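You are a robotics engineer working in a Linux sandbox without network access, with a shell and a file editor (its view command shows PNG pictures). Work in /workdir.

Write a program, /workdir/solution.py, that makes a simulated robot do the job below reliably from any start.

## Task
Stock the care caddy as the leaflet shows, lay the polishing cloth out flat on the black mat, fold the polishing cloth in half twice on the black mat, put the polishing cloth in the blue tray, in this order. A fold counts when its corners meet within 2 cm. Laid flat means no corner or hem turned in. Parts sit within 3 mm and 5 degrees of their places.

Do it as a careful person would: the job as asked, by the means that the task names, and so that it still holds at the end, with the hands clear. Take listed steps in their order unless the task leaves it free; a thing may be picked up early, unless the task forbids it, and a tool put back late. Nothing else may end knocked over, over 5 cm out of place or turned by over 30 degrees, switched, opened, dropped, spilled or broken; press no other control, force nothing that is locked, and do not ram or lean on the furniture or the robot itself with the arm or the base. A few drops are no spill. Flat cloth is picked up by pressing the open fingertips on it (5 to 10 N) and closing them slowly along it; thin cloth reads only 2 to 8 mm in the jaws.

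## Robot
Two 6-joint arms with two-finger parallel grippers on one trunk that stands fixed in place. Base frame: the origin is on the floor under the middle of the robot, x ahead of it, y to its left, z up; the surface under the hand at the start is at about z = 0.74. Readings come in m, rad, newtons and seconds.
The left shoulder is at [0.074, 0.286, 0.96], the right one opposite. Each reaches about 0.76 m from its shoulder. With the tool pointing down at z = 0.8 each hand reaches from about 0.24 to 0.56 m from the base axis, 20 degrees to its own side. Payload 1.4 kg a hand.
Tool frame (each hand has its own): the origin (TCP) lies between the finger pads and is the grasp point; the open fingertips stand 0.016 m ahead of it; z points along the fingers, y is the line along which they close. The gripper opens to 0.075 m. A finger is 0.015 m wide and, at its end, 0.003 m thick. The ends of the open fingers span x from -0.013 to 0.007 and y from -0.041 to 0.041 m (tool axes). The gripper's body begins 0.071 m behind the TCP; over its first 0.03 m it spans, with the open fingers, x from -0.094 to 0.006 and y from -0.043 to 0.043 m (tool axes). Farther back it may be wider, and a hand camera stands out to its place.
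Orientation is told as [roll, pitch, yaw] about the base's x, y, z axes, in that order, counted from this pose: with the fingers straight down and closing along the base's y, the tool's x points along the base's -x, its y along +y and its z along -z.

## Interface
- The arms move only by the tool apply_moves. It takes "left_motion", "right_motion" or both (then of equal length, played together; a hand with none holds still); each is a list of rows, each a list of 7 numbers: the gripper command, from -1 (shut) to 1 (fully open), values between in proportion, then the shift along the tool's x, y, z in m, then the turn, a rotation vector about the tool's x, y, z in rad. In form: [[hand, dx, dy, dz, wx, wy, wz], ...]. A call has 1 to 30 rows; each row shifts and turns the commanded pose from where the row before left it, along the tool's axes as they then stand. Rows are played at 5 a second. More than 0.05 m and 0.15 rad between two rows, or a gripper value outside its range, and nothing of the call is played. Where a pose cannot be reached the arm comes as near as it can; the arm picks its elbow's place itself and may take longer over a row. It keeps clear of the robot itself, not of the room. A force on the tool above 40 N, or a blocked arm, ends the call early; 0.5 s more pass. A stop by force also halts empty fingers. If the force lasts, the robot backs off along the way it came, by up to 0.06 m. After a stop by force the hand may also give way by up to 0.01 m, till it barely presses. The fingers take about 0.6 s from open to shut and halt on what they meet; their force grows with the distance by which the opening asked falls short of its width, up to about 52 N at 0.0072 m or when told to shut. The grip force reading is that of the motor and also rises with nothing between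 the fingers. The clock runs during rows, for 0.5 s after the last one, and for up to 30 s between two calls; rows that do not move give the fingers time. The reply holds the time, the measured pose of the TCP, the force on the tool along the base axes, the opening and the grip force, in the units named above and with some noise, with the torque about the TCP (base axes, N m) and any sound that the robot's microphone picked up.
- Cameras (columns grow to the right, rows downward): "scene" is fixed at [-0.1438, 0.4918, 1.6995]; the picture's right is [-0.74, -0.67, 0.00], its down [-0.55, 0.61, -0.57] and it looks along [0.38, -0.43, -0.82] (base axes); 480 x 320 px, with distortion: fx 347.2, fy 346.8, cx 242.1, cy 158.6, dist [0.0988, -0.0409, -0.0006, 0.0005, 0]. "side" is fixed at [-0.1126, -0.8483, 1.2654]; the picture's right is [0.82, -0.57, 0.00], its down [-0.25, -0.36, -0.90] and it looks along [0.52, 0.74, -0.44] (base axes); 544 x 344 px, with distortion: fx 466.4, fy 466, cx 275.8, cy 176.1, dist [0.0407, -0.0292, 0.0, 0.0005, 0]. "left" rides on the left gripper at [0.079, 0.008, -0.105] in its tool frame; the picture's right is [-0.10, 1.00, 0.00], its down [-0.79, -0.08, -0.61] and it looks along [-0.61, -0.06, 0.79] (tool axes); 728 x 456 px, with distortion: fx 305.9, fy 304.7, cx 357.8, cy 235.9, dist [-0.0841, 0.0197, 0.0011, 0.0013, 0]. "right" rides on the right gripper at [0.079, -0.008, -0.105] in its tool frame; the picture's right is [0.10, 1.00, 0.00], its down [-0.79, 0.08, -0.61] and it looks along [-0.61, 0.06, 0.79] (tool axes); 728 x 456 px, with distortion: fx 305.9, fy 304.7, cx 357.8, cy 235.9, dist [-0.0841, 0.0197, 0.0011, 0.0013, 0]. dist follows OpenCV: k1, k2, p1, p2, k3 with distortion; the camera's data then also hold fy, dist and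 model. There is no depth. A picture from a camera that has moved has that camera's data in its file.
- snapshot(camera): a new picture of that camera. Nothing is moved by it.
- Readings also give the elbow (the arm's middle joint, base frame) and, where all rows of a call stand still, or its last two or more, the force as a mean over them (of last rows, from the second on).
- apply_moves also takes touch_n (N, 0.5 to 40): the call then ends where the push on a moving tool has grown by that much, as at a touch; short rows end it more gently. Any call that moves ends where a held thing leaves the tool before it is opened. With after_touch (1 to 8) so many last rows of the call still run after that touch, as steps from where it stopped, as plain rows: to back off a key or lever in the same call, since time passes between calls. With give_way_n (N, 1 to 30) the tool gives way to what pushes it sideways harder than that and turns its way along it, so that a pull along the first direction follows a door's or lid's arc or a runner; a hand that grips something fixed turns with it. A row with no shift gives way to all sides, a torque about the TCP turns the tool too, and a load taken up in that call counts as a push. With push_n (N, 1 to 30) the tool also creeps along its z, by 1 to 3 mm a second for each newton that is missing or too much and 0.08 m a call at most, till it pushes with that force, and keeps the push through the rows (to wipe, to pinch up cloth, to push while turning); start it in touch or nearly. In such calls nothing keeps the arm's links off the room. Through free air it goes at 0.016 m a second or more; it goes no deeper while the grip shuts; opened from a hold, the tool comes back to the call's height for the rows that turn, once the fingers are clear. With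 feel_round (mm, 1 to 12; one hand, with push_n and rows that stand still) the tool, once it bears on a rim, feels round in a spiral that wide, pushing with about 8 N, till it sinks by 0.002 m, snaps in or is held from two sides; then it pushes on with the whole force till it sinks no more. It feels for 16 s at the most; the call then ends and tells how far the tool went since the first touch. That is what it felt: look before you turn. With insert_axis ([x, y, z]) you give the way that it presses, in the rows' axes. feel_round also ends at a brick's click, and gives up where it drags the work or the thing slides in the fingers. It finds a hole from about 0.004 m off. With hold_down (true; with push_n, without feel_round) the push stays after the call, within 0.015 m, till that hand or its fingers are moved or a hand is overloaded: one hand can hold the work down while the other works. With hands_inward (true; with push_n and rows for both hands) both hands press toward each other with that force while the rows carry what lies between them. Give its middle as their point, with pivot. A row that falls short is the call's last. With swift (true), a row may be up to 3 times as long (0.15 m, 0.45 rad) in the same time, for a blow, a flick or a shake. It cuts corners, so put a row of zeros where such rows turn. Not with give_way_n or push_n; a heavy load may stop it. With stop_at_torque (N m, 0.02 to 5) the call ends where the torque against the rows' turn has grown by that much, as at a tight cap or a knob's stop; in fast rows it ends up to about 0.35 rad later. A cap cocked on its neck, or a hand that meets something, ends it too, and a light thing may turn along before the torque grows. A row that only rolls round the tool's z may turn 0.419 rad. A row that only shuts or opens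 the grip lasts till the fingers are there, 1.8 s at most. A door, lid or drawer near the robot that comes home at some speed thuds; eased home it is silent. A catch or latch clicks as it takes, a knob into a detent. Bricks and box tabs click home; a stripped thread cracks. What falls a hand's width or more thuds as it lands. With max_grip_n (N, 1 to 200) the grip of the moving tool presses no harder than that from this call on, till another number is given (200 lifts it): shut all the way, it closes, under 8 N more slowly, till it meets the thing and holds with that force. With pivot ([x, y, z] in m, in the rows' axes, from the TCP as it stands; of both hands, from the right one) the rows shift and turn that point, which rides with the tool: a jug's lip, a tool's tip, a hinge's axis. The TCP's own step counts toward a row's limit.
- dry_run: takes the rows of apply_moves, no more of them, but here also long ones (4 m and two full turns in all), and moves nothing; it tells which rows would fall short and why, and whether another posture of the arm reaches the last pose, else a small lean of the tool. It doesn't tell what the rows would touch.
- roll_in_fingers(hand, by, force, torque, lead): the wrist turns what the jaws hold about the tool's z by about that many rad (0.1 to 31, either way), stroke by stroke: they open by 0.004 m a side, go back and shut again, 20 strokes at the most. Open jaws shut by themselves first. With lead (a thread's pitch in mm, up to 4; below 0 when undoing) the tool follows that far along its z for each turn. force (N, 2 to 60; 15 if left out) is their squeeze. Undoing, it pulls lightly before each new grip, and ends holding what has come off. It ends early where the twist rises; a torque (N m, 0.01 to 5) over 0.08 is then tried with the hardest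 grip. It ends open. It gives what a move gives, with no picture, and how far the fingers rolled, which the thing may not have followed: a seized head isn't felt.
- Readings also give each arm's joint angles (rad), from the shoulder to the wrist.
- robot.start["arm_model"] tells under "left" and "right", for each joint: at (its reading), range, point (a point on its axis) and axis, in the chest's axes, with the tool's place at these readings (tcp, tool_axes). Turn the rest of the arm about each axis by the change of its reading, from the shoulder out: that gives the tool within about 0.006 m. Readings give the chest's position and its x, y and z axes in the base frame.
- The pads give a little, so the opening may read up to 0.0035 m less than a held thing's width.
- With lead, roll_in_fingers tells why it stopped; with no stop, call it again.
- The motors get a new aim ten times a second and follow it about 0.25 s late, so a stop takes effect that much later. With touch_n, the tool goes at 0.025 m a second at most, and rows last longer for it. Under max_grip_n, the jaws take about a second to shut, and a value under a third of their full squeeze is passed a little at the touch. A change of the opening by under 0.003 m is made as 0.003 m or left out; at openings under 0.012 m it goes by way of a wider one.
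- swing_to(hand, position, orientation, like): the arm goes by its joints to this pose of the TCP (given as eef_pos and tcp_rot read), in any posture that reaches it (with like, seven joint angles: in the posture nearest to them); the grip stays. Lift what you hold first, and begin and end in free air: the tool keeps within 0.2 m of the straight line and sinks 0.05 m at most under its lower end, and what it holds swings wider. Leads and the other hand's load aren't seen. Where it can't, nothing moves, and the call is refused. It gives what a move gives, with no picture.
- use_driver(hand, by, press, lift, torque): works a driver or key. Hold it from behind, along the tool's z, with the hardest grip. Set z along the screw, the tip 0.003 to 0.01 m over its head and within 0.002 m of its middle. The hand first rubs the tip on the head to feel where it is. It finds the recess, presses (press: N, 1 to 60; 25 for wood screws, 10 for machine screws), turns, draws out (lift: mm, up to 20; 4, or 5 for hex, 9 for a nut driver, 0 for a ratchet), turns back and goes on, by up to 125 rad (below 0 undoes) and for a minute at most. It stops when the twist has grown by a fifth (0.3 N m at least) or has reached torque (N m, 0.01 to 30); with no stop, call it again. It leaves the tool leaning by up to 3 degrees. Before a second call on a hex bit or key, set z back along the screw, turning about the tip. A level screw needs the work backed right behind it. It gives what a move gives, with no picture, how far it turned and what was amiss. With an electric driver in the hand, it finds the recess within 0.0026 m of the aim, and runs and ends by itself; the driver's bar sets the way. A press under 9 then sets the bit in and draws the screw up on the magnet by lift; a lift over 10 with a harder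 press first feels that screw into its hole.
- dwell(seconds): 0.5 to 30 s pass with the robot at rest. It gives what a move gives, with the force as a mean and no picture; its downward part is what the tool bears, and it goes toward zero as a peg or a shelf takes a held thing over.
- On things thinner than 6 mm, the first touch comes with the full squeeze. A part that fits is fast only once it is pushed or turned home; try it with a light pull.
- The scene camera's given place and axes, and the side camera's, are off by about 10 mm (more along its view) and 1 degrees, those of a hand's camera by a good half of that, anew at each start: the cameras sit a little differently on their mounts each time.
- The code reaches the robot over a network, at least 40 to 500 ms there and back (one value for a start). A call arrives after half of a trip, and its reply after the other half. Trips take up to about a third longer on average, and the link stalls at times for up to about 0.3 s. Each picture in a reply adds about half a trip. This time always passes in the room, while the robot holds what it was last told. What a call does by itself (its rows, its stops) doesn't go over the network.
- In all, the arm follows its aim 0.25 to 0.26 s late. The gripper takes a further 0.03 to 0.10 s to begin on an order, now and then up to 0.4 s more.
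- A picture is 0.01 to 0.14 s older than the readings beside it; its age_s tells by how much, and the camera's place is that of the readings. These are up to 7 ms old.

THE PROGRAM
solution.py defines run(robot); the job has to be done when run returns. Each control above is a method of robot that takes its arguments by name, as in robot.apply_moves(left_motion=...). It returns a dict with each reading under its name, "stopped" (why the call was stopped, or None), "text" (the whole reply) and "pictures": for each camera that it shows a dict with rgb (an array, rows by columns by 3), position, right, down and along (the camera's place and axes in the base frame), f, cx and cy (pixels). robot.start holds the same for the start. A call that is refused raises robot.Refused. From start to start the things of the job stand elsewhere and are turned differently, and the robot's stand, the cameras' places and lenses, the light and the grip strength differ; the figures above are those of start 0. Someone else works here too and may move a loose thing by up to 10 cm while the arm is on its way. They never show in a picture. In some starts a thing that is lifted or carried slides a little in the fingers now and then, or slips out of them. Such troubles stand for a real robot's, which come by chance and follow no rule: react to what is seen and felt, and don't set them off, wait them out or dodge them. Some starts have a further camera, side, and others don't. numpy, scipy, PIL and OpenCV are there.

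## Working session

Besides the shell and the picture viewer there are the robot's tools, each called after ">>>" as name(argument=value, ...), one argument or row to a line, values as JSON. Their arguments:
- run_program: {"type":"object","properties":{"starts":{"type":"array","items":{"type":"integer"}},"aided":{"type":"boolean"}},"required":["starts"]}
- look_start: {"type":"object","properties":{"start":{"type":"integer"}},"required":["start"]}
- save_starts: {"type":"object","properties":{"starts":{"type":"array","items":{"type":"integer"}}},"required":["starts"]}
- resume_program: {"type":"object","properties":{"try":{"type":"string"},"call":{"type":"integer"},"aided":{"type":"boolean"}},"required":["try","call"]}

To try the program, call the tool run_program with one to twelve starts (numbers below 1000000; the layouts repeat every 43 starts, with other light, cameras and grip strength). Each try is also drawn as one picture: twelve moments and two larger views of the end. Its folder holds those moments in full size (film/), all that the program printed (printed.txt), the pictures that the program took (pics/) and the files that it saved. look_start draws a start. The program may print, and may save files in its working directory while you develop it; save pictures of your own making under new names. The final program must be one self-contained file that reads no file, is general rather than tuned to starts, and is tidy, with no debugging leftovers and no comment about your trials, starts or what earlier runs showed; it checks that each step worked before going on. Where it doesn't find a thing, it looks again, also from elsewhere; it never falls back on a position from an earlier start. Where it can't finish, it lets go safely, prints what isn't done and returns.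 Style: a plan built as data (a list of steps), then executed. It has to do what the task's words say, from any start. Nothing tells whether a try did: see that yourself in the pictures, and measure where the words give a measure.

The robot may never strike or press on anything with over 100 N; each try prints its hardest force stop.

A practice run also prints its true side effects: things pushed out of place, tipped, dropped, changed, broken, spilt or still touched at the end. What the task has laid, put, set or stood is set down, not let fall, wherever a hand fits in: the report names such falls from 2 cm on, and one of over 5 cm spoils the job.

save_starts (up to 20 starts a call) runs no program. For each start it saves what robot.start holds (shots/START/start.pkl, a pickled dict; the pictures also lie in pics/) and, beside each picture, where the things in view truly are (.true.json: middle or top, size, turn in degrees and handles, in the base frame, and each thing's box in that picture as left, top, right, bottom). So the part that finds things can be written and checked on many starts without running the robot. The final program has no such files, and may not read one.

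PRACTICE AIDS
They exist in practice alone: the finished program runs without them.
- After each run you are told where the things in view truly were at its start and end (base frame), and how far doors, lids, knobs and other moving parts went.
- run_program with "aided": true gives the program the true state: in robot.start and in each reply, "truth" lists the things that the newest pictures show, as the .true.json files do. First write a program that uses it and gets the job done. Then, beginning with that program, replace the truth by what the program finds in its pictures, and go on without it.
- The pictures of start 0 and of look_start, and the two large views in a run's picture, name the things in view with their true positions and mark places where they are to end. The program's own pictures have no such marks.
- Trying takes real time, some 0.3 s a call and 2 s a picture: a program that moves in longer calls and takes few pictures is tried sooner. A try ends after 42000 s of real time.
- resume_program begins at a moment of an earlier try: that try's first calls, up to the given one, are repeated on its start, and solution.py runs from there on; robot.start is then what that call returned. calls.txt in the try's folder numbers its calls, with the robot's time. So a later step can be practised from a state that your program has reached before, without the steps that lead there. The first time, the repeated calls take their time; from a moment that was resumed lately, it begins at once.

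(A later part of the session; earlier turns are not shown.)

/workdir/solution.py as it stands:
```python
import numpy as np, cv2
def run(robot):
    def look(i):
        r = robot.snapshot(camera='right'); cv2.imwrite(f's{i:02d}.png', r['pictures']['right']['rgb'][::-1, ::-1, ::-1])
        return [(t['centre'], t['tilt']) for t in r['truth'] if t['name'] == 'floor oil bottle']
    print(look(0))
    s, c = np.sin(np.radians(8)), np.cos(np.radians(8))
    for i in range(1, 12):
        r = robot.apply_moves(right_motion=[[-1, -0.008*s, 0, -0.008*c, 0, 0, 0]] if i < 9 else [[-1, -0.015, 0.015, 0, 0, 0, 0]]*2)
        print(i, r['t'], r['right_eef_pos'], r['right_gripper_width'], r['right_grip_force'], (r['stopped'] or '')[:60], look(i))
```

```bash
cd /workdir; wc -l src/*.py dev/*.py | tail -80; cat dev/mk.sh; cat src/a_base.py src/b_motion.py
```

```text
   161 src/a_base.py
   174 src/b_motion.py
   196 src/c_view.py
   197 src/d_landmarks.py
   106 src/e_calibration.py
    82 src/e_room.py
   213 src/f_cell.py
    85 src/g_cloth_sight.py
   254 src/h_cloth_hands.py
   104 src/i_part_sight.py
   219 src/j_stocking.py
    40 dev/fake.py
    37 dev/hooks.py
    58 dev/lib.py
    16 dev/reach.py
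     8 dev/seq.py
    12 dev/sheet.py
    10 dev/summ.py
    10 dev/summ2.py
     8 dev/t.py
    64 dev/t_cal.py
    26 dev/t_cal2.py
     7 dev/t_data.py
    16 dev/t_fix.py
    31 dev/t_holes.py
    20 dev/t_mount.py
    21 dev/t_part.py
    11 dev/t_plan.py
    29 dev/t_probe.py
    28 dev/t_probe2.py
    12 dev/t_probe3.py
    17 dev/t_probe4.py
    16 dev/t_sur.py
    27 dev/x_calib.py
    30 dev/x_cloth1.py
   101 dev/x_cloth2.py
   135 dev/x_cloth3.py
    93 dev/x_cloth4.py
    72 dev/x_cloth5.py
    36 dev/x_common.py
   109 dev/x_f.py
    42 dev/x_fold1.py
    72 dev/x_fold2.py
    52 dev/x_fold3.py
    26 dev/x_g.py
    29 dev/x_iron.py
    21 dev/x_lib.py
    58 dev/x_probe.py
    11 dev/x_stock.py
    20 dev/x_t.py
    11 dev/xs.py
  3233 total
#!/bin/bash
cd /workdir; cat src/*.py "$@" > solution.py; python3 -m py_compile solution.py && wc -l solution.py; date
import math
import re

import cv2
import numpy as np
from scipy import ndimage, signal
from scipy.spatial.transform import Rotation

SIDES = ("left", "right")
TABLE_Z = 0.740
MAT_Z = 0.744
OPEN_WIDTH = 0.075
FINGERTIPS = np.array([0.002, 0.0, 0.016])
FINGERS_DOWN = np.diag([-1.0, 1.0, -1.0])
UP = np.array([0.0, 0.0, 1.0])


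def other_side(side):
    return SIDES[1 - SIDES.index(side)]


def rot(vector):
    vector = np.array(vector, float)
    return Rotation.from_rotvec(vector.reshape(-1, 3)).as_matrix().reshape(vector.shape + (3,))


def rotvec(matrix):
    return Rotation.from_matrix(matrix).as_rotvec()


def unit(v):
    v = np.asarray(v, float)
    return v / max(np.linalg.norm(v), 1e-12)


def wrap(angle, period=2 * math.pi):
    return (angle + period / 2) % period - period / 2


def heading(vector):
    vector = np.asarray(vector, float)
    return np.arctan2(vector[..., 1], vector[..., 0])


def level(angle):
    return np.stack([np.cos(angle), np.sin(angle), np.zeros_like(angle)], -1)


def at_height(point, z):
    return np.array([point[0], point[1], z], float)


def apart(a, b):
    """Level distance between two points."""
    return math.hypot(a[0] - b[0], a[1] - b[1])


def frame(axes, origin):
    pose = np.zeros(np.broadcast_shapes(np.shape(axes)[:-2], np.shape(origin)[:-1]) + (4, 4))
    pose[..., :3, :3], pose[..., :3, 3], pose[..., 3, 3] = axes, origin, 1.0
    return pose


def inverse(pose):
    return frame(pose[:3, :3].T, -pose[:3, :3].T @ pose[:3, 3])


def apply(pose, points):
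    """Points given in a pose's own axes, in the axes that the pose (or each of several) is given in."""
    points = np.asarray(points, float)
    origin = pose[..., :3, 3] if points.ndim == 1 or pose.ndim == 2 else pose[..., None, :3, 3]
    return points @ np.swapaxes(pose[..., :3, :3], -1, -2) + origin


def nudge(six):
    return frame(rot(six[3:]), six[:3])


def shifted(pose, by):
    return frame(pose[..., :3, :3], pose[..., :3, 3] + by)


def raised(pose, by):
    return shifted(pose, by * UP)


def tool_axes(yaw, lean=0.0):
    """Fingers down, turned by yaw, their tips leaning ahead by lean."""
    return rot(np.multiply.outer(yaw, UP)) @ rot(np.multiply.outer(lean, [0, -1, 0])) @ FINGERS_DOWN


def tips_of(pose):
    return apply(pose, FINGERTIPS)


def with_tips_at(point, axes):
    return frame(axes, point - axes @ FINGERTIPS)


def blend(a, b, share):
    turn = rot(share * rotvec(a[:3, :3].T @ b[:3, :3]))
    return frame(a[:3, :3] @ turn, a[:3, 3] + share * (b[:3, 3] - a[:3, 3]))


class Kinematics:
    """One arm's joints (yaw, three pitches, yaw, roll), from the robot's own description of it."""

    JOINTS = [0, 1, 3, 4, 5, 6]

    def __init__(self, start, side):
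        model = start["arm_model"][side]
        chest = np.array(start["chest position"], float)
        self.range = np.array(model["range"])[self.JOINTS]
        self.range[2, 0] = 0.5
        self.points = np.array(model["point"])[self.JOINTS] + chest
        self.axes = np.array([unit(a) for a in np.array(model["axis"])[self.JOINTS]])
        self.tool = frame(Rotation.from_matrix(np.array(model["tool_axes"]).T).as_matrix(), model["tcp"] + chest)
        self.first = self.tool
        self.tool, self.points, self.axes = self.chain(-np.array(model["at"])[self.JOINTS])
        self.base = self.points[0]
        self.wrist = apply(inverse(self.tool), [self.points[3, 0], self.base[1], self.points[4, 2]])

    def chain(self, q):
        """Tool pose, and each joint's point and axis, at joint angles q."""
        turns = rot(self.axes * np.asarray(q)[..., None])
        turn, shift, points, axes = np.broadcast_to(np.eye(3), turns[..., 0, :, :].shape), 0.0, [], []
        for i in range(6):
            points.append(turn @ self.points[i] + shift)
            axes.append(turn @ self.axes[i])
            turn = turn @ turns[..., i, :, :]
            shift = points[i] - turn @ self.points[i]
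        return frame(turn, shift) @ self.tool, np.stack(points, -2), np.stack(axes, -2)

    def forward(self, q):
        return self.chain(q)[0]

    def solve(self, pose, least_elbow=-math.inf):
        """Joint angles that give this pose (or each of several), whatever their ranges."""
        shoulder, elbow, pitch, turn = (self.points[1:5] - self.base)[:, [0, 2]]
        wrist = apply(pose, self.wrist) - self.base
        yaw, sign = heading(wrist), self.axes[4, 0]
        rest = rot(np.multiply.outer(-yaw, UP)) @ pose[..., :3, :3] @ self.tool[:3, :3].T
        tilt = np.arctan2(sign * rest[..., 0, 1], sign * rest[..., 2, 1])
        roll = np.arctan2(sign * rest[..., 1, 0], -sign * rest[..., 1, 2])
        upper, fore, link = elbow[1] - shoulder[1], np.linalg.norm(pitch - elbow), turn[1] - pitch[1]
        out = np.hypot(wrist[..., 0], wrist[..., 1]) - shoulder[0] - link * np.sin(tilt)
        up = wrist[..., 2] - shoulder[1] - link * np.cos(tilt)
        fold = np.arccos(np.clip((out ** 2 + up ** 2 - upper ** 2 - fore ** 2) / (2 * upper * fore), -1, 1))
        fold = np.maximum(fold, least_elbow + math.atan2(*(pitch - elbow)))
        first = np.arctan2(out, up) - np.arctan2(fore * np.sin(fold), upper + fore * np.cos(fold))
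        second = fold - math.atan2(*(pitch - elbow))
        return np.stack([yaw * self.axes[0, 2], first, second, wrap(tilt - first - second),
                         np.arccos(np.clip(rest[..., 1, 1], -1, 1)), roll], -1)

    def allows(self, q, margin=0.0):
        return np.all((q > self.range[:, 0] + margin) & (q < self.range[:, 1] - margin), axis=-1)

    def nearest(self, pose):
        """The pose itself, or the one at which the joints come to their ends."""
        low, high = self.range.T + [[0.012], [-0.012]]
        return pose if self.allows(self.solve(pose), 0.012) else self.forward(np.clip(self.solve(pose, low[2]), low, high))


class Trouble(Exception):
    """A step that cannot be finished."""


class Hindered(Trouble):
    """A move that the arms could not make."""


class Hand:
    """What one hand was last told, and what it last read."""

    FRICTION = np.array([0.0035, 0.010, 0.011, 0.007, 0.005, 0.006])

    def __init__(self, start, side):
        self.side = side
        self.sign = 1.0 if side == "left" else -1.0
        self.arm = Kinematics(start, side)
        self.read(start)
        self.goal = self.arm.first.copy()
        self.aim = self.arm.first.copy()
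        self.lead = np.zeros(6)
        self.grip = 1.0

    def read(self, reply):
        name = self.side
        self.q = np.array(reply[name + "_joint angles"], float)[Kinematics.JOINTS]
        axes = Rotation.from_euler("xyz", reply[name + "_tcp_rot"]).as_matrix() @ FINGERS_DOWN
        self.pose = frame(axes, reply[name + "_eef_pos"])
        self.width = reply[name + "_gripper_width"]
        self.force = np.array(reply.get(name + "_mean force", reply[name + "_ft_force"]), float)

    def commands(self, path):
        """For each (pose, grip): the pose to command, led by as much as the joints trail, and that lead."""
        q, lead, result = self.arm.solve(self.goal), self.lead, []
        for pose, _ in path:
            new = self.arm.solve(pose)
            lead = np.clip(lead + 12 * (new - q), -self.FRICTION, self.FRICTION)
            q = new
            result.append((self.arm.forward(q + lead) @ inverse(self.arm.forward(q)) @ pose, lead))
        return result


def grip_for(width):
    return float(np.clip(2 * width / OPEN_WIDTH - 1, -1, 1))


def gap(a, b):
    """Distance and angle between two poses."""
    return np.linalg.norm(a[:3, 3] - b[:3, 3]), np.linalg.norm(rotvec(a[:3, :3].T @ b[:3, :3]))


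class Rig:
    """Turns poses in the robot's readings into rows, and keeps track of the commanded poses."""

    def __init__(self, robot):
        self.robot = robot
        self.hands = {side: Hand(robot.start, side) for side in SIDES}
        self.reply = robot.start
        self.rows_played = 0

    def take(self, reply):
        self.reply = reply
        for hand in self.hands.values():
            hand.read(reply)
        return reply

    def play(self, paths, **options):
        """Plays lists of (pose, grip), one row each. Returns why it stopped early, or None."""
        count = max(len(path) for path in paths.values())
        for first in range(0, count, 30):
            motions, parts = {}, {}
            for side, path in paths.items():
                hand = self.hands[side]
                part = [(hand.arm.nearest(pose), grip) for pose, grip in (path + path[-1:] * count)[first:min(first + 30, count)]]
                parts[side] = [(*row, *command) for row, command in zip(part, hand.commands(part))]
                rows, last = [], hand.aim
                for _, grip, aim, _ in parts[side]:
                    step = inverse(last) @ aim
                    six = np.r_[step[:3, 3], rotvec(step[:3, :3])]
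                    six /= max(1.0, np.linalg.norm(six[:3]) / 0.049, np.linalg.norm(six[3:]) / 0.148)
                    rows.append([float(v) for v in (grip, *six)])
                    last = last @ nudge(six)
                parts[side][-1] = (*parts[side][-1][:2], last, parts[side][-1][3])
                motions[side + "_motion"] = rows
            reply = self.take(self.robot.apply_moves(**motions, **options))
            astray = [self.follow(self.hands[side], part, reply["stopped"], options) for side, part in parts.items()]
            if reply["stopped"] or any(astray):
                row = re.search(r"row (\d+)", reply["stopped"] or "")
                self.rows_played = first + (int(row[1]) - 1 if row else 0)
                return reply["stopped"] or "a hand fell short of its path"
        return None

    def follow(self, hand, part, stopped, options):
        """Works out where a call left the commanded pose; true if the hand did not keep to its path."""
        before = (hand.goal, hand.grip, hand.aim, hand.lead)
        hand.goal, hand.grip, hand.aim, hand.lead = part[-1]
        distance, angle = gap(hand.goal, hand.pose)
        short = any(key.startswith(hand.side) and "out of reach" in key for key in self.reply)
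        astray = short or angle > 0.1 or (distance > 0.03 and "push_n" not in options)
        if stopped or astray:
            stops = [(blend(a[0], b[0], s), b[1], blend(a[2], b[2], s), b[3])
                     for a, b in zip([before] + part, part) for s in np.linspace(0, 1, 11)]
            hand.goal, hand.grip, hand.aim, hand.lead = min(stops, key=lambda s: np.dot(gap(s[0], hand.pose), (1, 0.1)))
            distance, angle = gap(hand.goal, hand.pose)
            if short or distance > 0.02 or angle > 0.06:
                hand.goal, hand.aim = hand.pose.copy(), hand.pose.copy()
        if "push_n" in options:
            off = hand.pose[:3, 3] - hand.goal[:3, 3]
            along = hand.goal[:3, 2]
            off = off if "feel_round" in options else along * (along @ off)
            hand.goal, hand.aim = shifted(hand.goal, off), shifted(hand.aim, off + 0.002 * along)
        return astray and not stopped

    def route(self, goals, grips=None, speed=0.2, by_joints=False):
        """Rows that take the hands together through their lists of poses, and the leg that each row is on."""
        paths, legs = {side: [] for side in goals}, []
        last = {side: self.hands[side].goal for side in goals}
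        for leg in range(max(len(goal) for goal in goals.values())):
            ends = {side: goal[min(leg, len(goal) - 1)] for side, goal in goals.items()}
            curves = {side: self.curve(self.hands[side], last[side], end, by_joints) for side, end in ends.items()}
            rows = 1
            for curve in curves.values():
                poses = [curve(s) for s in np.linspace(0, 1, 7)]
                distance, angle = 6 * np.max([gap(a, b) for a, b in zip(poses, poses[1:])], axis=0)
                rows = max(rows, math.ceil(distance / min(0.035, speed / 5) - 1e-6), math.ceil(angle / 0.11))
            for side, curve in curves.items():
                grip = (grips or {}).get(side, self.hands[side].grip)
                paths[side] += [(curve((i + 1) / rows), grip) for i in range(rows)]
            legs += [leg] * rows
            last = ends
        return paths, legs

    @staticmethod
    def curve(hand, a, b, by_joints):
        """The way from pose a to b: straight where the arm can do that, else by its joints."""
        qa, qb = hand.arm.solve(a), hand.arm.solve(b)
        if by_joints or not hand.arm.allows(hand.arm.solve(blend(a, b, 0.5))):
            return lambda s: hand.arm.forward(qa + s * (qb - qa))
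        return lambda s: blend(a, b, s)

    def go(self, goals, grips=None, speed=0.2, rest=0, by_joints=False, persist=False, **options):
        """Moves through the poses; with persist, on to the end even if something slips from a hand."""
        goals = {side: goal if isinstance(goal, list) else [goal] for side, goal in goals.items()}
        paths, legs = self.route(goals, grips, speed, by_joints)
        stopped = self.play({side: path + path[-1:] * rest for side, path in paths.items()}, **options)
        if persist and stopped and "left the tool" in stopped:
            leg = legs[min(self.rows_played, len(legs) - 1)]
            return self.go({side: goal[min(leg, len(goal) - 1):] for side, goal in goals.items()},
                           grips, speed, rest, by_joints, persist, **options)
        if not stopped and not options:
            for side in goals:
                hand = self.hands[side]
                if hand.pose[2, 3] > MAT_Z + 0.1:
                    hand.aim = shifted(hand.aim, 0.3 * (hand.pose[:3, 3] - hand.goal[:3, 3]))
        return stopped

    def trim(self, sides, within=0.0015, tries=3):
        """Works the hands onto their goals against the joints' friction."""
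        for _ in range(tries):
            paths = {}
            for side in sides:
                hand = self.hands[side]
                if np.linalg.norm(hand.goal[:3, 3] - hand.pose[:3, 3]) > within:
                    goal = hand.goal
                    hand.aim = shifted(hand.aim, hand.pose[:3, 3] - goal[:3, 3])
                    hand.goal = frame(goal[:3, :3], hand.pose[:3, 3])
                    paths[side] = [(goal, hand.grip)]
            if not paths or self.play(paths):
                return

    def picture(self, camera):
        return self.robot.snapshot(camera=camera)["pictures"][camera]
```

```bash
cd /workdir; cat src/c_view.py src/d_landmarks.py
```

```text
class View:
    """A picture with its lens, and the camera's pose (right, down, along) in the base frame."""

    def __init__(self, picture):
        self.rgb = np.ascontiguousarray(picture["rgb"], np.uint8)
        self.height, self.width = self.rgb.shape[:2]
        self.focal = np.array([picture["f"], picture.get("fy", picture["f"])], float)
        self.centre = np.array([picture["cx"], picture["cy"]], float)
        self.dist = np.array(picture.get("dist", np.zeros(5)), float)
        axes = np.column_stack([picture["right"], picture["down"], picture["along"]])
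        self.told = frame(Rotation.from_matrix(axes).as_matrix(), picture["position"])
        self.pose = self.told.copy()
        self.hidden = np.zeros((self.height, self.width), bool)
        self.images = {}

    def cached(self, convert):
        if convert not in self.images:
            self.images[convert] = convert(self.rgb)
        return self.images[convert]

    def lens(self, local):
        """Pixels of points given in the camera's own axes; nan where they are far out of sight."""
        depth = np.maximum(local[..., 2], 1e-6)
        x, y = local[..., 0] / depth, local[..., 1] / depth
        r2 = x * x + y * y
        k1, k2, p1, p2, k3 = self.dist
        gain = np.where(r2 < 4.0, 1 + r2 * (k1 + r2 * (k2 + r2 * k3)), np.nan)
        u = x * gain + 2 * p1 * x * y + p2 * (r2 + 2 * x * x)
        v = y * gain + p1 * (r2 + 2 * y * y) + 2 * p2 * x * y
        return np.stack([u, v], -1) * self.focal + self.centre

    def project(self, points, pose=None):
        return self.lens(apply(inverse(self.pose if pose is None else pose), points))

    def local_rays(self, pixels):
        matrix = np.array([[self.focal[0], 0, self.centre[0]], [0, self.focal[1], self.centre[1]], [0, 0, 1]])
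        pixels = np.asarray(pixels, float)
        flat = cv2.undistortPointsIter(pixels.reshape(-1, 1, 2), matrix, self.dist, None, None,
                                       (cv2.TERM_CRITERIA_COUNT, 20, 0)).reshape(pixels.shape)
        return np.concatenate([flat, np.ones_like(flat[..., :1])], -1)

    def rays(self, pixels):
        return self.local_rays(pixels) @ self.pose[:3, :3].T

    def on_plane(self, pixels, z):
        rays, eye = self.rays(pixels), self.pose[:3, 3]
        return eye + rays * ((z - eye[2]) / np.minimum(rays[..., 2:], -1e-6))

    def hide_balls(self, middles, radii):
        mask = np.zeros(self.hidden.shape, np.uint8)
        local = apply(inverse(self.pose), middles)
        for point, pixel, radius in zip(local, self.lens(local), radii):
            if np.isfinite(pixel).all():
                size = self.focal[0] * radius * np.linalg.norm(point) / point[2] ** 2
                cv2.circle(mask, (round(pixel[0]), round(pixel[1])), round(size) + 3, 1, -1)
        self.hidden = self.hidden | (mask > 0)

    def covered_by(self, points, grow=0):
        """Mask of the pixels that a convex solid with these corners covers."""
        mask = np.zeros(self.hidden.shape, np.uint8)
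        pixels = self.project(points)
        pixels = pixels[np.isfinite(pixels).all(axis=1)]
        if len(pixels) > 2:
            hull = cv2.convexHull(np.round(pixels).astype(np.int32))
            cv2.polylines(cv2.fillConvexPoly(mask, hull, 1), [hull], True, 1, 2 * grow + 1)
        return mask > 0

    def inside(self, pixels, margin=0):
        u, v = pixels[..., 0], pixels[..., 1]
        return (u >= margin) & (v >= margin) & (u <= self.width - 1 - margin) & (v <= self.height - 1 - margin)


def sample(image, pixels):
    """The image's values at these pixels (rows by columns by 2); zero outside."""
    pixels = np.nan_to_num(pixels, nan=-9.0).astype(np.float32)
    return cv2.remap(image, pixels[..., 0], pixels[..., 1], cv2.INTER_LINEAR, borderValue=0)


def log_colours(rgb, blur=0.8):
    return np.log(cv2.GaussianBlur(rgb.astype(np.float32), (0, 0), blur) + 8.0)


def greenness(rgb, blur=0.8):
    logs = log_colours(rgb, blur)
    return logs[..., 1] - 0.5 * (logs[..., 0] + logs[..., 2])


def along_line(a, b, count):
    return np.asarray(a, float) + np.outer((np.arange(count) + 0.5) / count, np.subtract(b, a))


def picture_normals(project, points, tangents, outward):
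    """Pixels of outline points, and unit normals there that point the way of outward."""
    pixels = project(points)
    ahead = project(points + 1e-4 * tangents) - pixels
    normals = ahead[:, ::-1] * [1, -1] / np.maximum(np.linalg.norm(ahead, axis=1, keepdims=True), 1e-12)
    flip = np.sum(normals * (project(points + 1e-4 * outward) - pixels), axis=1) < 0
    return pixels, np.where(flip[:, None], -normals, normals)


def profiles(image, pixels, normals, reach):
    """Values along each normal, from -reach to reach pixels, smoothed along the outline."""
    line = pixels[:, None] + np.arange(-reach, reach + 1)[None, :, None] * normals[:, None]
    beside = (normals[:, ::-1] * [1, -1])[:, None]
    return sum(sample(image, line + k * beside) for k in (-1.5, 0, 1.5)) / 3


def peaks(score):
    """Offset from the middle column of each row's highest value, to a fraction, and that value."""
    rows = np.arange(len(score))
    best = np.argmax(score[:, 1:-1], axis=1) + 1
    before, top, after = score[rows, best - 1], score[rows, best], score[rows, best + 1]
    fraction = 0.5 * (after - before) / np.maximum(2 * top - before - after, 1e-9)
    real = (top >= before) & (top >= after)
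    return best + np.clip(fraction, -0.5, 0.5) - (score.shape[1] - 1) / 2, np.where(real, top, 0.0)


def fit(residuals, guess, spread, scale=1.0, rounds=6):
    """Least squares that shrugs off outliers; the unknowns are held near zero by their spread."""
    x, spread = np.array(guess, float), np.asarray(spread, float)
    for _ in range(rounds):
        now = np.nan_to_num(residuals(x), nan=99.0)
        columns = [np.nan_to_num(residuals(x + 1e-6 * e), nan=99.0) - now for e in np.eye(len(x))]
        jacobian = np.array(columns).T * 1e6 * spread
        step = np.zeros(len(x))
        for _ in range(5):
            weighted = jacobian.T / (scale ** 2 + (now + jacobian @ step) ** 2)
            step = -np.linalg.solve(weighted @ jacobian + np.eye(len(x)), weighted @ now + x / spread)
        x += step * spread
        if np.abs(step).max() < 1e-3:
            break
    return x


# A finger's corners as (tool x, distance outward from its inner face, tool z).
FINGER_TIP = np.array([[0.007, 0.0, 0.016], [0.007, 0.002, 0.016], [0.007, 0.0065, -0.011],
                       [-0.004, 0.0, 0.017], [-0.004, 0.002, 0.017], [-0.025, 0.0, -0.011], [-0.025, 0.0065, -0.011]])
FINGER_ROOT = np.array([[0.007, 0.0, -0.011], [0.007, 0.0065, -0.011], [-0.025, 0.0, -0.011], [-0.025, 0.0065, -0.011],
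                        [0.007, 0.023, -0.047], [0.008, 0.023, -0.07], [0.008, 0.0, -0.07],
                        [-0.068, 0.0, -0.07], [-0.068, 0.023, -0.07]])
GRIPPER_BODY = np.array([[x, y, z] for x in (0.008, -0.094) for y in (-0.043, 0.043) for z in (-0.062, -0.11)])


def finger_points(shape, width, sign):
    return shape * [1, sign, 1] + [0, sign * width / 2, 0]


def gripper_mask(view, mount, width, grow=4):
    """Pixels in which a hand's camera sees its own gripper."""
    mask = np.zeros((view.height, view.width), np.uint8)
    solids = [finger_points(shape, width, sign) for shape in (FINGER_TIP, FINGER_ROOT) for sign in (-1, 1)]
    for solid in solids + [GRIPPER_BODY]:
        local = apply(inverse(mount), solid)
        pixels = np.nan_to_num(view.lens(local), nan=2000.0)
        cv2.fillConvexPoly(mask, cv2.convexHull(np.round(pixels).astype(np.int32)), 1)
    return cv2.dilate(mask, cv2.getStructuringElement(cv2.MORPH_ELLIPSE, (2 * grow + 1,) * 2)) > 0


def finger_outline():
    """Points on the outline of the open fingers, with tangents and outward directions (tool axes)."""
    lines = [([0.007, 0.002, 0.016], [0.007, 0.0065, -0.011], [0, 1, 0], 12),
             ([0.007, 0.0065, -0.011], [0.007, 0.02, -0.04], [0, 1, 0], 8),
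             ([0.007, 0.0, 0.016], [0.007, 0.002, 0.016], [0, 0, 1], 6),
             ([0.007, 0.0, 0.016], [-0.004, 0.0, 0.017], [0, -1, 0], 6),
             ([-0.004, 0.0, 0.017], [-0.03, 0.0, -0.0205], [0, -1, 0], 12)]
    points, tangents, outward = [], [], []
    for sign in (-1, 1):
        for a, b, out, count in lines:
            a, b = finger_points(np.array([a, b]), OPEN_WIDTH, sign)
            points.append(along_line(a, b, count))
            tangents += [unit(b - a)] * count
            outward += [np.multiply(out, [1, sign, 1])] * count
    return np.vstack(points), np.array(tangents), np.array(outward, float)


def find_mount(views, told):
    """The camera's true pose on its hand, from the dark outline of the open fingers in its pictures."""
    view = views[0]
    light = np.max([log_colours(v.rgb).max(axis=2) for v in views], axis=0)
    points, tangents, outward = finger_outline()
    _, normals = picture_normals(lambda p: view.project(p, told), points, tangents, outward)
    across, deep = np.arange(-0.018, 0.0181, 0.0012), np.arange(-0.036, 0.0361, 0.003)
    shifts = np.stack(np.meshgrid(across, across, deep), -1).reshape(-1, 3)
    pixels = view.lens(apply(inverse(told), points)[None] - shifts[:, None])
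    soft = cv2.GaussianBlur(light, (0, 0), 1.2)
    contrast = np.clip(sample(soft, pixels + 3 * normals) - sample(soft, pixels - 2 * normals), -0.5, 0.5)
    six = np.r_[shifts[np.argmax(contrast.sum(axis=1))], 0, 0, 0]
    for reach in (5, 3):
        pixels, normals = picture_normals(lambda p: view.project(p, told @ nudge(six)), points, tangents, outward)
        offset, strength = peaks(np.gradient(profiles(np.exp(light / 2), pixels, normals, reach), axis=1))
        seen, keep = pixels + offset[:, None] * normals, strength > 0.2
        six = fit(lambda x: np.sum((view.project(points, told @ nudge(x)) - seen) * normals, axis=1)[keep],
                  six, [0.03] * 3 + [0.004] * 3, scale=0.7)
    return told @ nudge(six)


MAT_HALF = np.array([0.185, 0.19])
CADDY_HALF = np.array([0.068, 0.088])
CADDY_Z = 0.766
LEAFLET_WIDTH = 0.42
# The leaflet's plan: each part's hole as (x, y, radius) from the caddy's middle, x away from the robot.
HOLES = {"floor oil bottle": (0.028, 0.045, 0.020), "beeswax jar": (0.028, -0.032, 0.028),
         "felt buffer": (-0.036, 0.054, 0.023), "light stain pot": (-0.040, -0.008, 0.016),
         "dark stain pot": (-0.040, -0.060, 0.016)}


def circle(count):
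    angles = np.linspace(0, 2 * math.pi, count, endpoint=False)
    return np.column_stack([np.cos(angles), np.sin(angles), np.zeros(count)])


def rectangle(half, z, count):
    """Points round a level rectangle, with tangents and outward directions."""
    corners = np.column_stack([np.array([[1, 1], [-1, 1], [-1, -1], [1, -1]]) * half, np.full(4, z)])
    sides = list(zip(corners, np.roll(corners, -1, axis=0)))
    tangents = np.repeat([unit(b - a) for a, b in sides], count, axis=0)
    return np.vstack([along_line(a, b, count) for a, b in sides]), tangents, np.cross(tangents, UP)


def level_frame(place):
    return frame(rot([0, 0, place[2]]), [place[0], place[1], 0])


def level_grid(place, half, step, z):
    """A grid on a level plane round a place (x, y, turn); rows run along its x."""
    x, y = np.meshgrid(*[np.arange(-round(h / step), round(h / step) + 1) * step for h in half], indexing="ij")
    return apply(level_frame(place), np.stack([x, y, np.full_like(x, z)], -1))


def yellowness(rgb):
    logs = log_colours(rgb)
    return 0.5 * (logs[..., 0] + logs[..., 1]) - logs[..., 2]


def coolness(rgb):
    logs = log_colours(rgb, 1.0)
    return 0.5 * (logs[..., 1] + logs[..., 2]) - logs[..., 0]


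def warmth(rgb):
    logs = log_colours(rgb)
    return logs[..., 0] - logs[..., 2]


def red_root(rgb):
    return np.sqrt(cv2.GaussianBlur(rgb[..., 0].astype(np.float32), (0, 0), 0.7))


class Landmark:
    """A flat box on the table, at a place (x, y, turn); its surround is the higher in some measure of colour."""

    def __init__(self, place):
        self.place = np.array(place, float)

    def outline(self, eye):
        points, tangents, outward = rectangle(self.half, self.z, 45)
        points[np.sum((eye - points) * outward, axis=1) > 0, 2] = TABLE_Z
        return points, tangents, outward

    def rise(self, view, pixels, normals, reach):
        values = profiles(view.cached(type(self).surround), pixels, normals, reach)
        return np.gradient(ndimage.gaussian_filter1d(values, 1.5 if reach > 4 else 0.6, axis=1), axis=1)

    def box(self):
        return frame(rot(self.place[2] * UP), at_height(self.place, (self.z + TABLE_Z) / 2)), (*self.half, (self.z - TABLE_Z) / 2)


class Mat(Landmark):
    name, half, z, surround, contrast = "black mat", MAT_HALF, MAT_Z, greenness, 0.12

    def edges(self, view, pixels, normals, reach):
        tinted = np.abs(profiles(view.cached(yellowness), pixels, normals, reach)) > 0.45
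        return self.rise(view, pixels, normals, reach) * ~ndimage.maximum_filter1d(tinted, 7, axis=1) / (0.01 if reach > 4 else 0.014)


class Tray(Landmark):
    name, half, z, surround, contrast = "blue tray", np.array([0.1025, 0.1025]), 0.760, warmth, 0.4

    def edges(self, view, pixels, normals, reach):
        return self.rise(view, pixels, normals, reach) / 0.04


class Caddy(Landmark):
    """Its top face is redder than its holes, its sides and the table."""

    name, half, z, surround, contrast = "caddy", CADDY_HALF, CADDY_Z, coolness, 0.3

    def hole(self, name):
        return apply(level_frame(self.place), [*HOLES[name][:2], self.z])

    def outline(self, eye):
        pieces = [rectangle(self.half, self.z, 30)]
        ring = circle(28)
        for x, y, radius in HOLES.values():
            pieces.append(([x, y, self.z] + radius * ring, np.cross(ring, UP), -ring))
        return [np.vstack(column) for column in zip(*pieces)]

    def edges(self, view, pixels, normals, reach):
        red = profiles(view.cached(red_root), pixels, normals, reach)
        return -np.gradient(ndimage.gaussian_filter1d(red, 1.0 if reach > 4 else 0.3, axis=1), axis=1) / 0.16


def match_rectangle(view, kind, centre, window, widest_turn=15):
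    """Best place for a landmark of this kind in the picture; returns its score (up to 4) and (x, y, turn)."""
    gap = 0.016 * kind.half.min() / MAT_HALF.min()
    step = gap / 2
    hx, hy = np.round(kind.half / step).astype(int)
    known = (~view.hidden).astype(np.float32)
    best = (0.0, None)
    for turn in np.radians(np.arange(-widest_turn, widest_turn + 1, 3)):
        grid = level_grid([*centre[:2], turn], kind.half + window + gap, step, kind.z)
        pixels = view.project(grid)
        values, seen = sample(view.cached(kind.surround), pixels), sample(known, pixels) > 0.99
        total = 0.0
        for axis, (reach, length) in enumerate([(hx, hy), (hy, hx)]):
            rise = (np.roll(values, -2, axis) - np.roll(values, 2, axis)) * np.roll(seen, 2, axis) * np.roll(seen, -2, axis)
            rise = ndimage.uniform_filter1d(np.clip(rise / kind.contrast, -1, 1), 2 * length + 1, axis=1 - axis, mode="constant")
            rise = ndimage.uniform_filter1d(rise, 3, axis=axis)
            total = total + np.roll(rise, -reach, axis) - np.roll(rise, reach, axis)
        inner = (slice(hx + 2, -hx - 2), slice(hy + 2, -hy - 2))
        at = np.unravel_index(np.argmax(total[inner]), total[inner].shape)
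        if total[inner][at] > best[0]:
            best = (float(total[inner][at]), np.r_[grid[inner][at][:2], turn])
    return best


def match_leaflet(views, mat):
    """Score (up to 1) and place of the foot of the leaflet: a long line behind the mat at which the green table ends."""
    step, best = 0.003, (0.0, None)
    for turn in np.radians(np.arange(-24, 25, 2)):
        grid = level_grid([mat.place[0] + 0.26, mat.place[1] - 0.15, turn], (0.13, 0.45), step, TABLE_Z)
        total = count = 0.0
        for view in views:
            pixels = view.project(grid)
            green, seen = sample(view.cached(greenness), pixels), sample((~view.hidden).astype(np.float32), pixels) > 0.99
            both = np.roll(seen, 3, 0) & np.roll(seen, -3, 0)
            total, count = total + both * np.clip((np.roll(green, 3, 0) - np.roll(green, -3, 0)) / 0.1, -1, 1), count + both
        score = ndimage.uniform_filter(total / (count + 0.1), (5, round(LEAFLET_WIDTH / step)), mode="constant")[6:-6]
        at = np.unravel_index(np.argmax(score), score.shape)
        if score[at] > best[0]:
            best = (float(score[at]), np.r_[grid[6:-6][at][:2], turn])
    return best


def match_outline(view, shape, seen_from, reaches, spread, hidden=False):
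    """Fits six small unknowns, from which seen_from gives the shape's pose in the camera's axes, to the picture's edges.

    Returns them, what the picture tells about them (an information matrix) and the share of points that fit."""
    free = (~(view.hidden | hidden)).astype(np.float32)
    six = np.zeros(6)
    for reach in reaches:
        local = seen_from(six)
        points, tangents, outward = shape.outline(inverse(local)[:3, 3])
        pixels, normals = picture_normals(lambda p: view.lens(apply(local, p)), points, tangents, outward)
        keep = view.inside(pixels, 3) & (sample(free, pixels[None])[0] > 0.99)
        if keep.sum() < 15:
            return None
        points, pixels, normals = points[keep], pixels[keep], normals[keep]
        clear = ndimage.minimum_filter1d(profiles(free, pixels, normals, reach) > 0.99, 5, axis=1)
        offset, strength = peaks(shape.edges(view, pixels, normals, reach) * clear)
        strong = strength > 1
        if strong.sum() < 15:
            return None
        points, normals, seen = points[strong], normals[strong], (pixels + offset[:, None] * normals)[strong]

        def misses(x):
            return np.sum((view.lens(apply(seen_from(x), points)) - seen) * normals, axis=1)

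        six = fit(misses, six, spread, scale=max(0.6, reach / 5), rounds=3)
    now = misses(six)
    good = np.abs(now) < 1.2
    jacobian = np.array([misses(six + 1e-6 * e) - now for e in np.eye(6)]).T[good] * 1e6
    return six, jacobian.T @ jacobian, good.sum() / keep.sum()


def sight(view, landmark, place, reaches, spread, hidden=False):
    """Shifts the hand (tool axes) till the landmark's outline lies on the picture's edges."""
    ahead = inverse(view.tool) @ level_frame(place)
    return match_outline(view, landmark, lambda six: inverse(nudge(six) @ view.mount) @ ahead, reaches, spread, hidden)


def locate(view, kind, centre, window, widest_turn=15, hidden=False):
    """The share of its outline that fits, and the landmark of this kind that the picture shows near a point."""
    score, place = match_rectangle(view, kind, centre, window, widest_turn)
    if score < 1.2:
        return 0.0, None
    local = inverse(view.pose) @ level_frame(place)
    found = match_outline(view, kind(place), lambda six: local @ nudge(six), (12, 6, 3), [0.02, 0.02, 0.003, 0.01, 0.01, 0.1], hidden)
    if not found:
        return 0.0, None
    return found[2] * score / 4, kind([*apply(level_frame(place), found[0][:3])[:2], place[2] + found[0][5]])
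```

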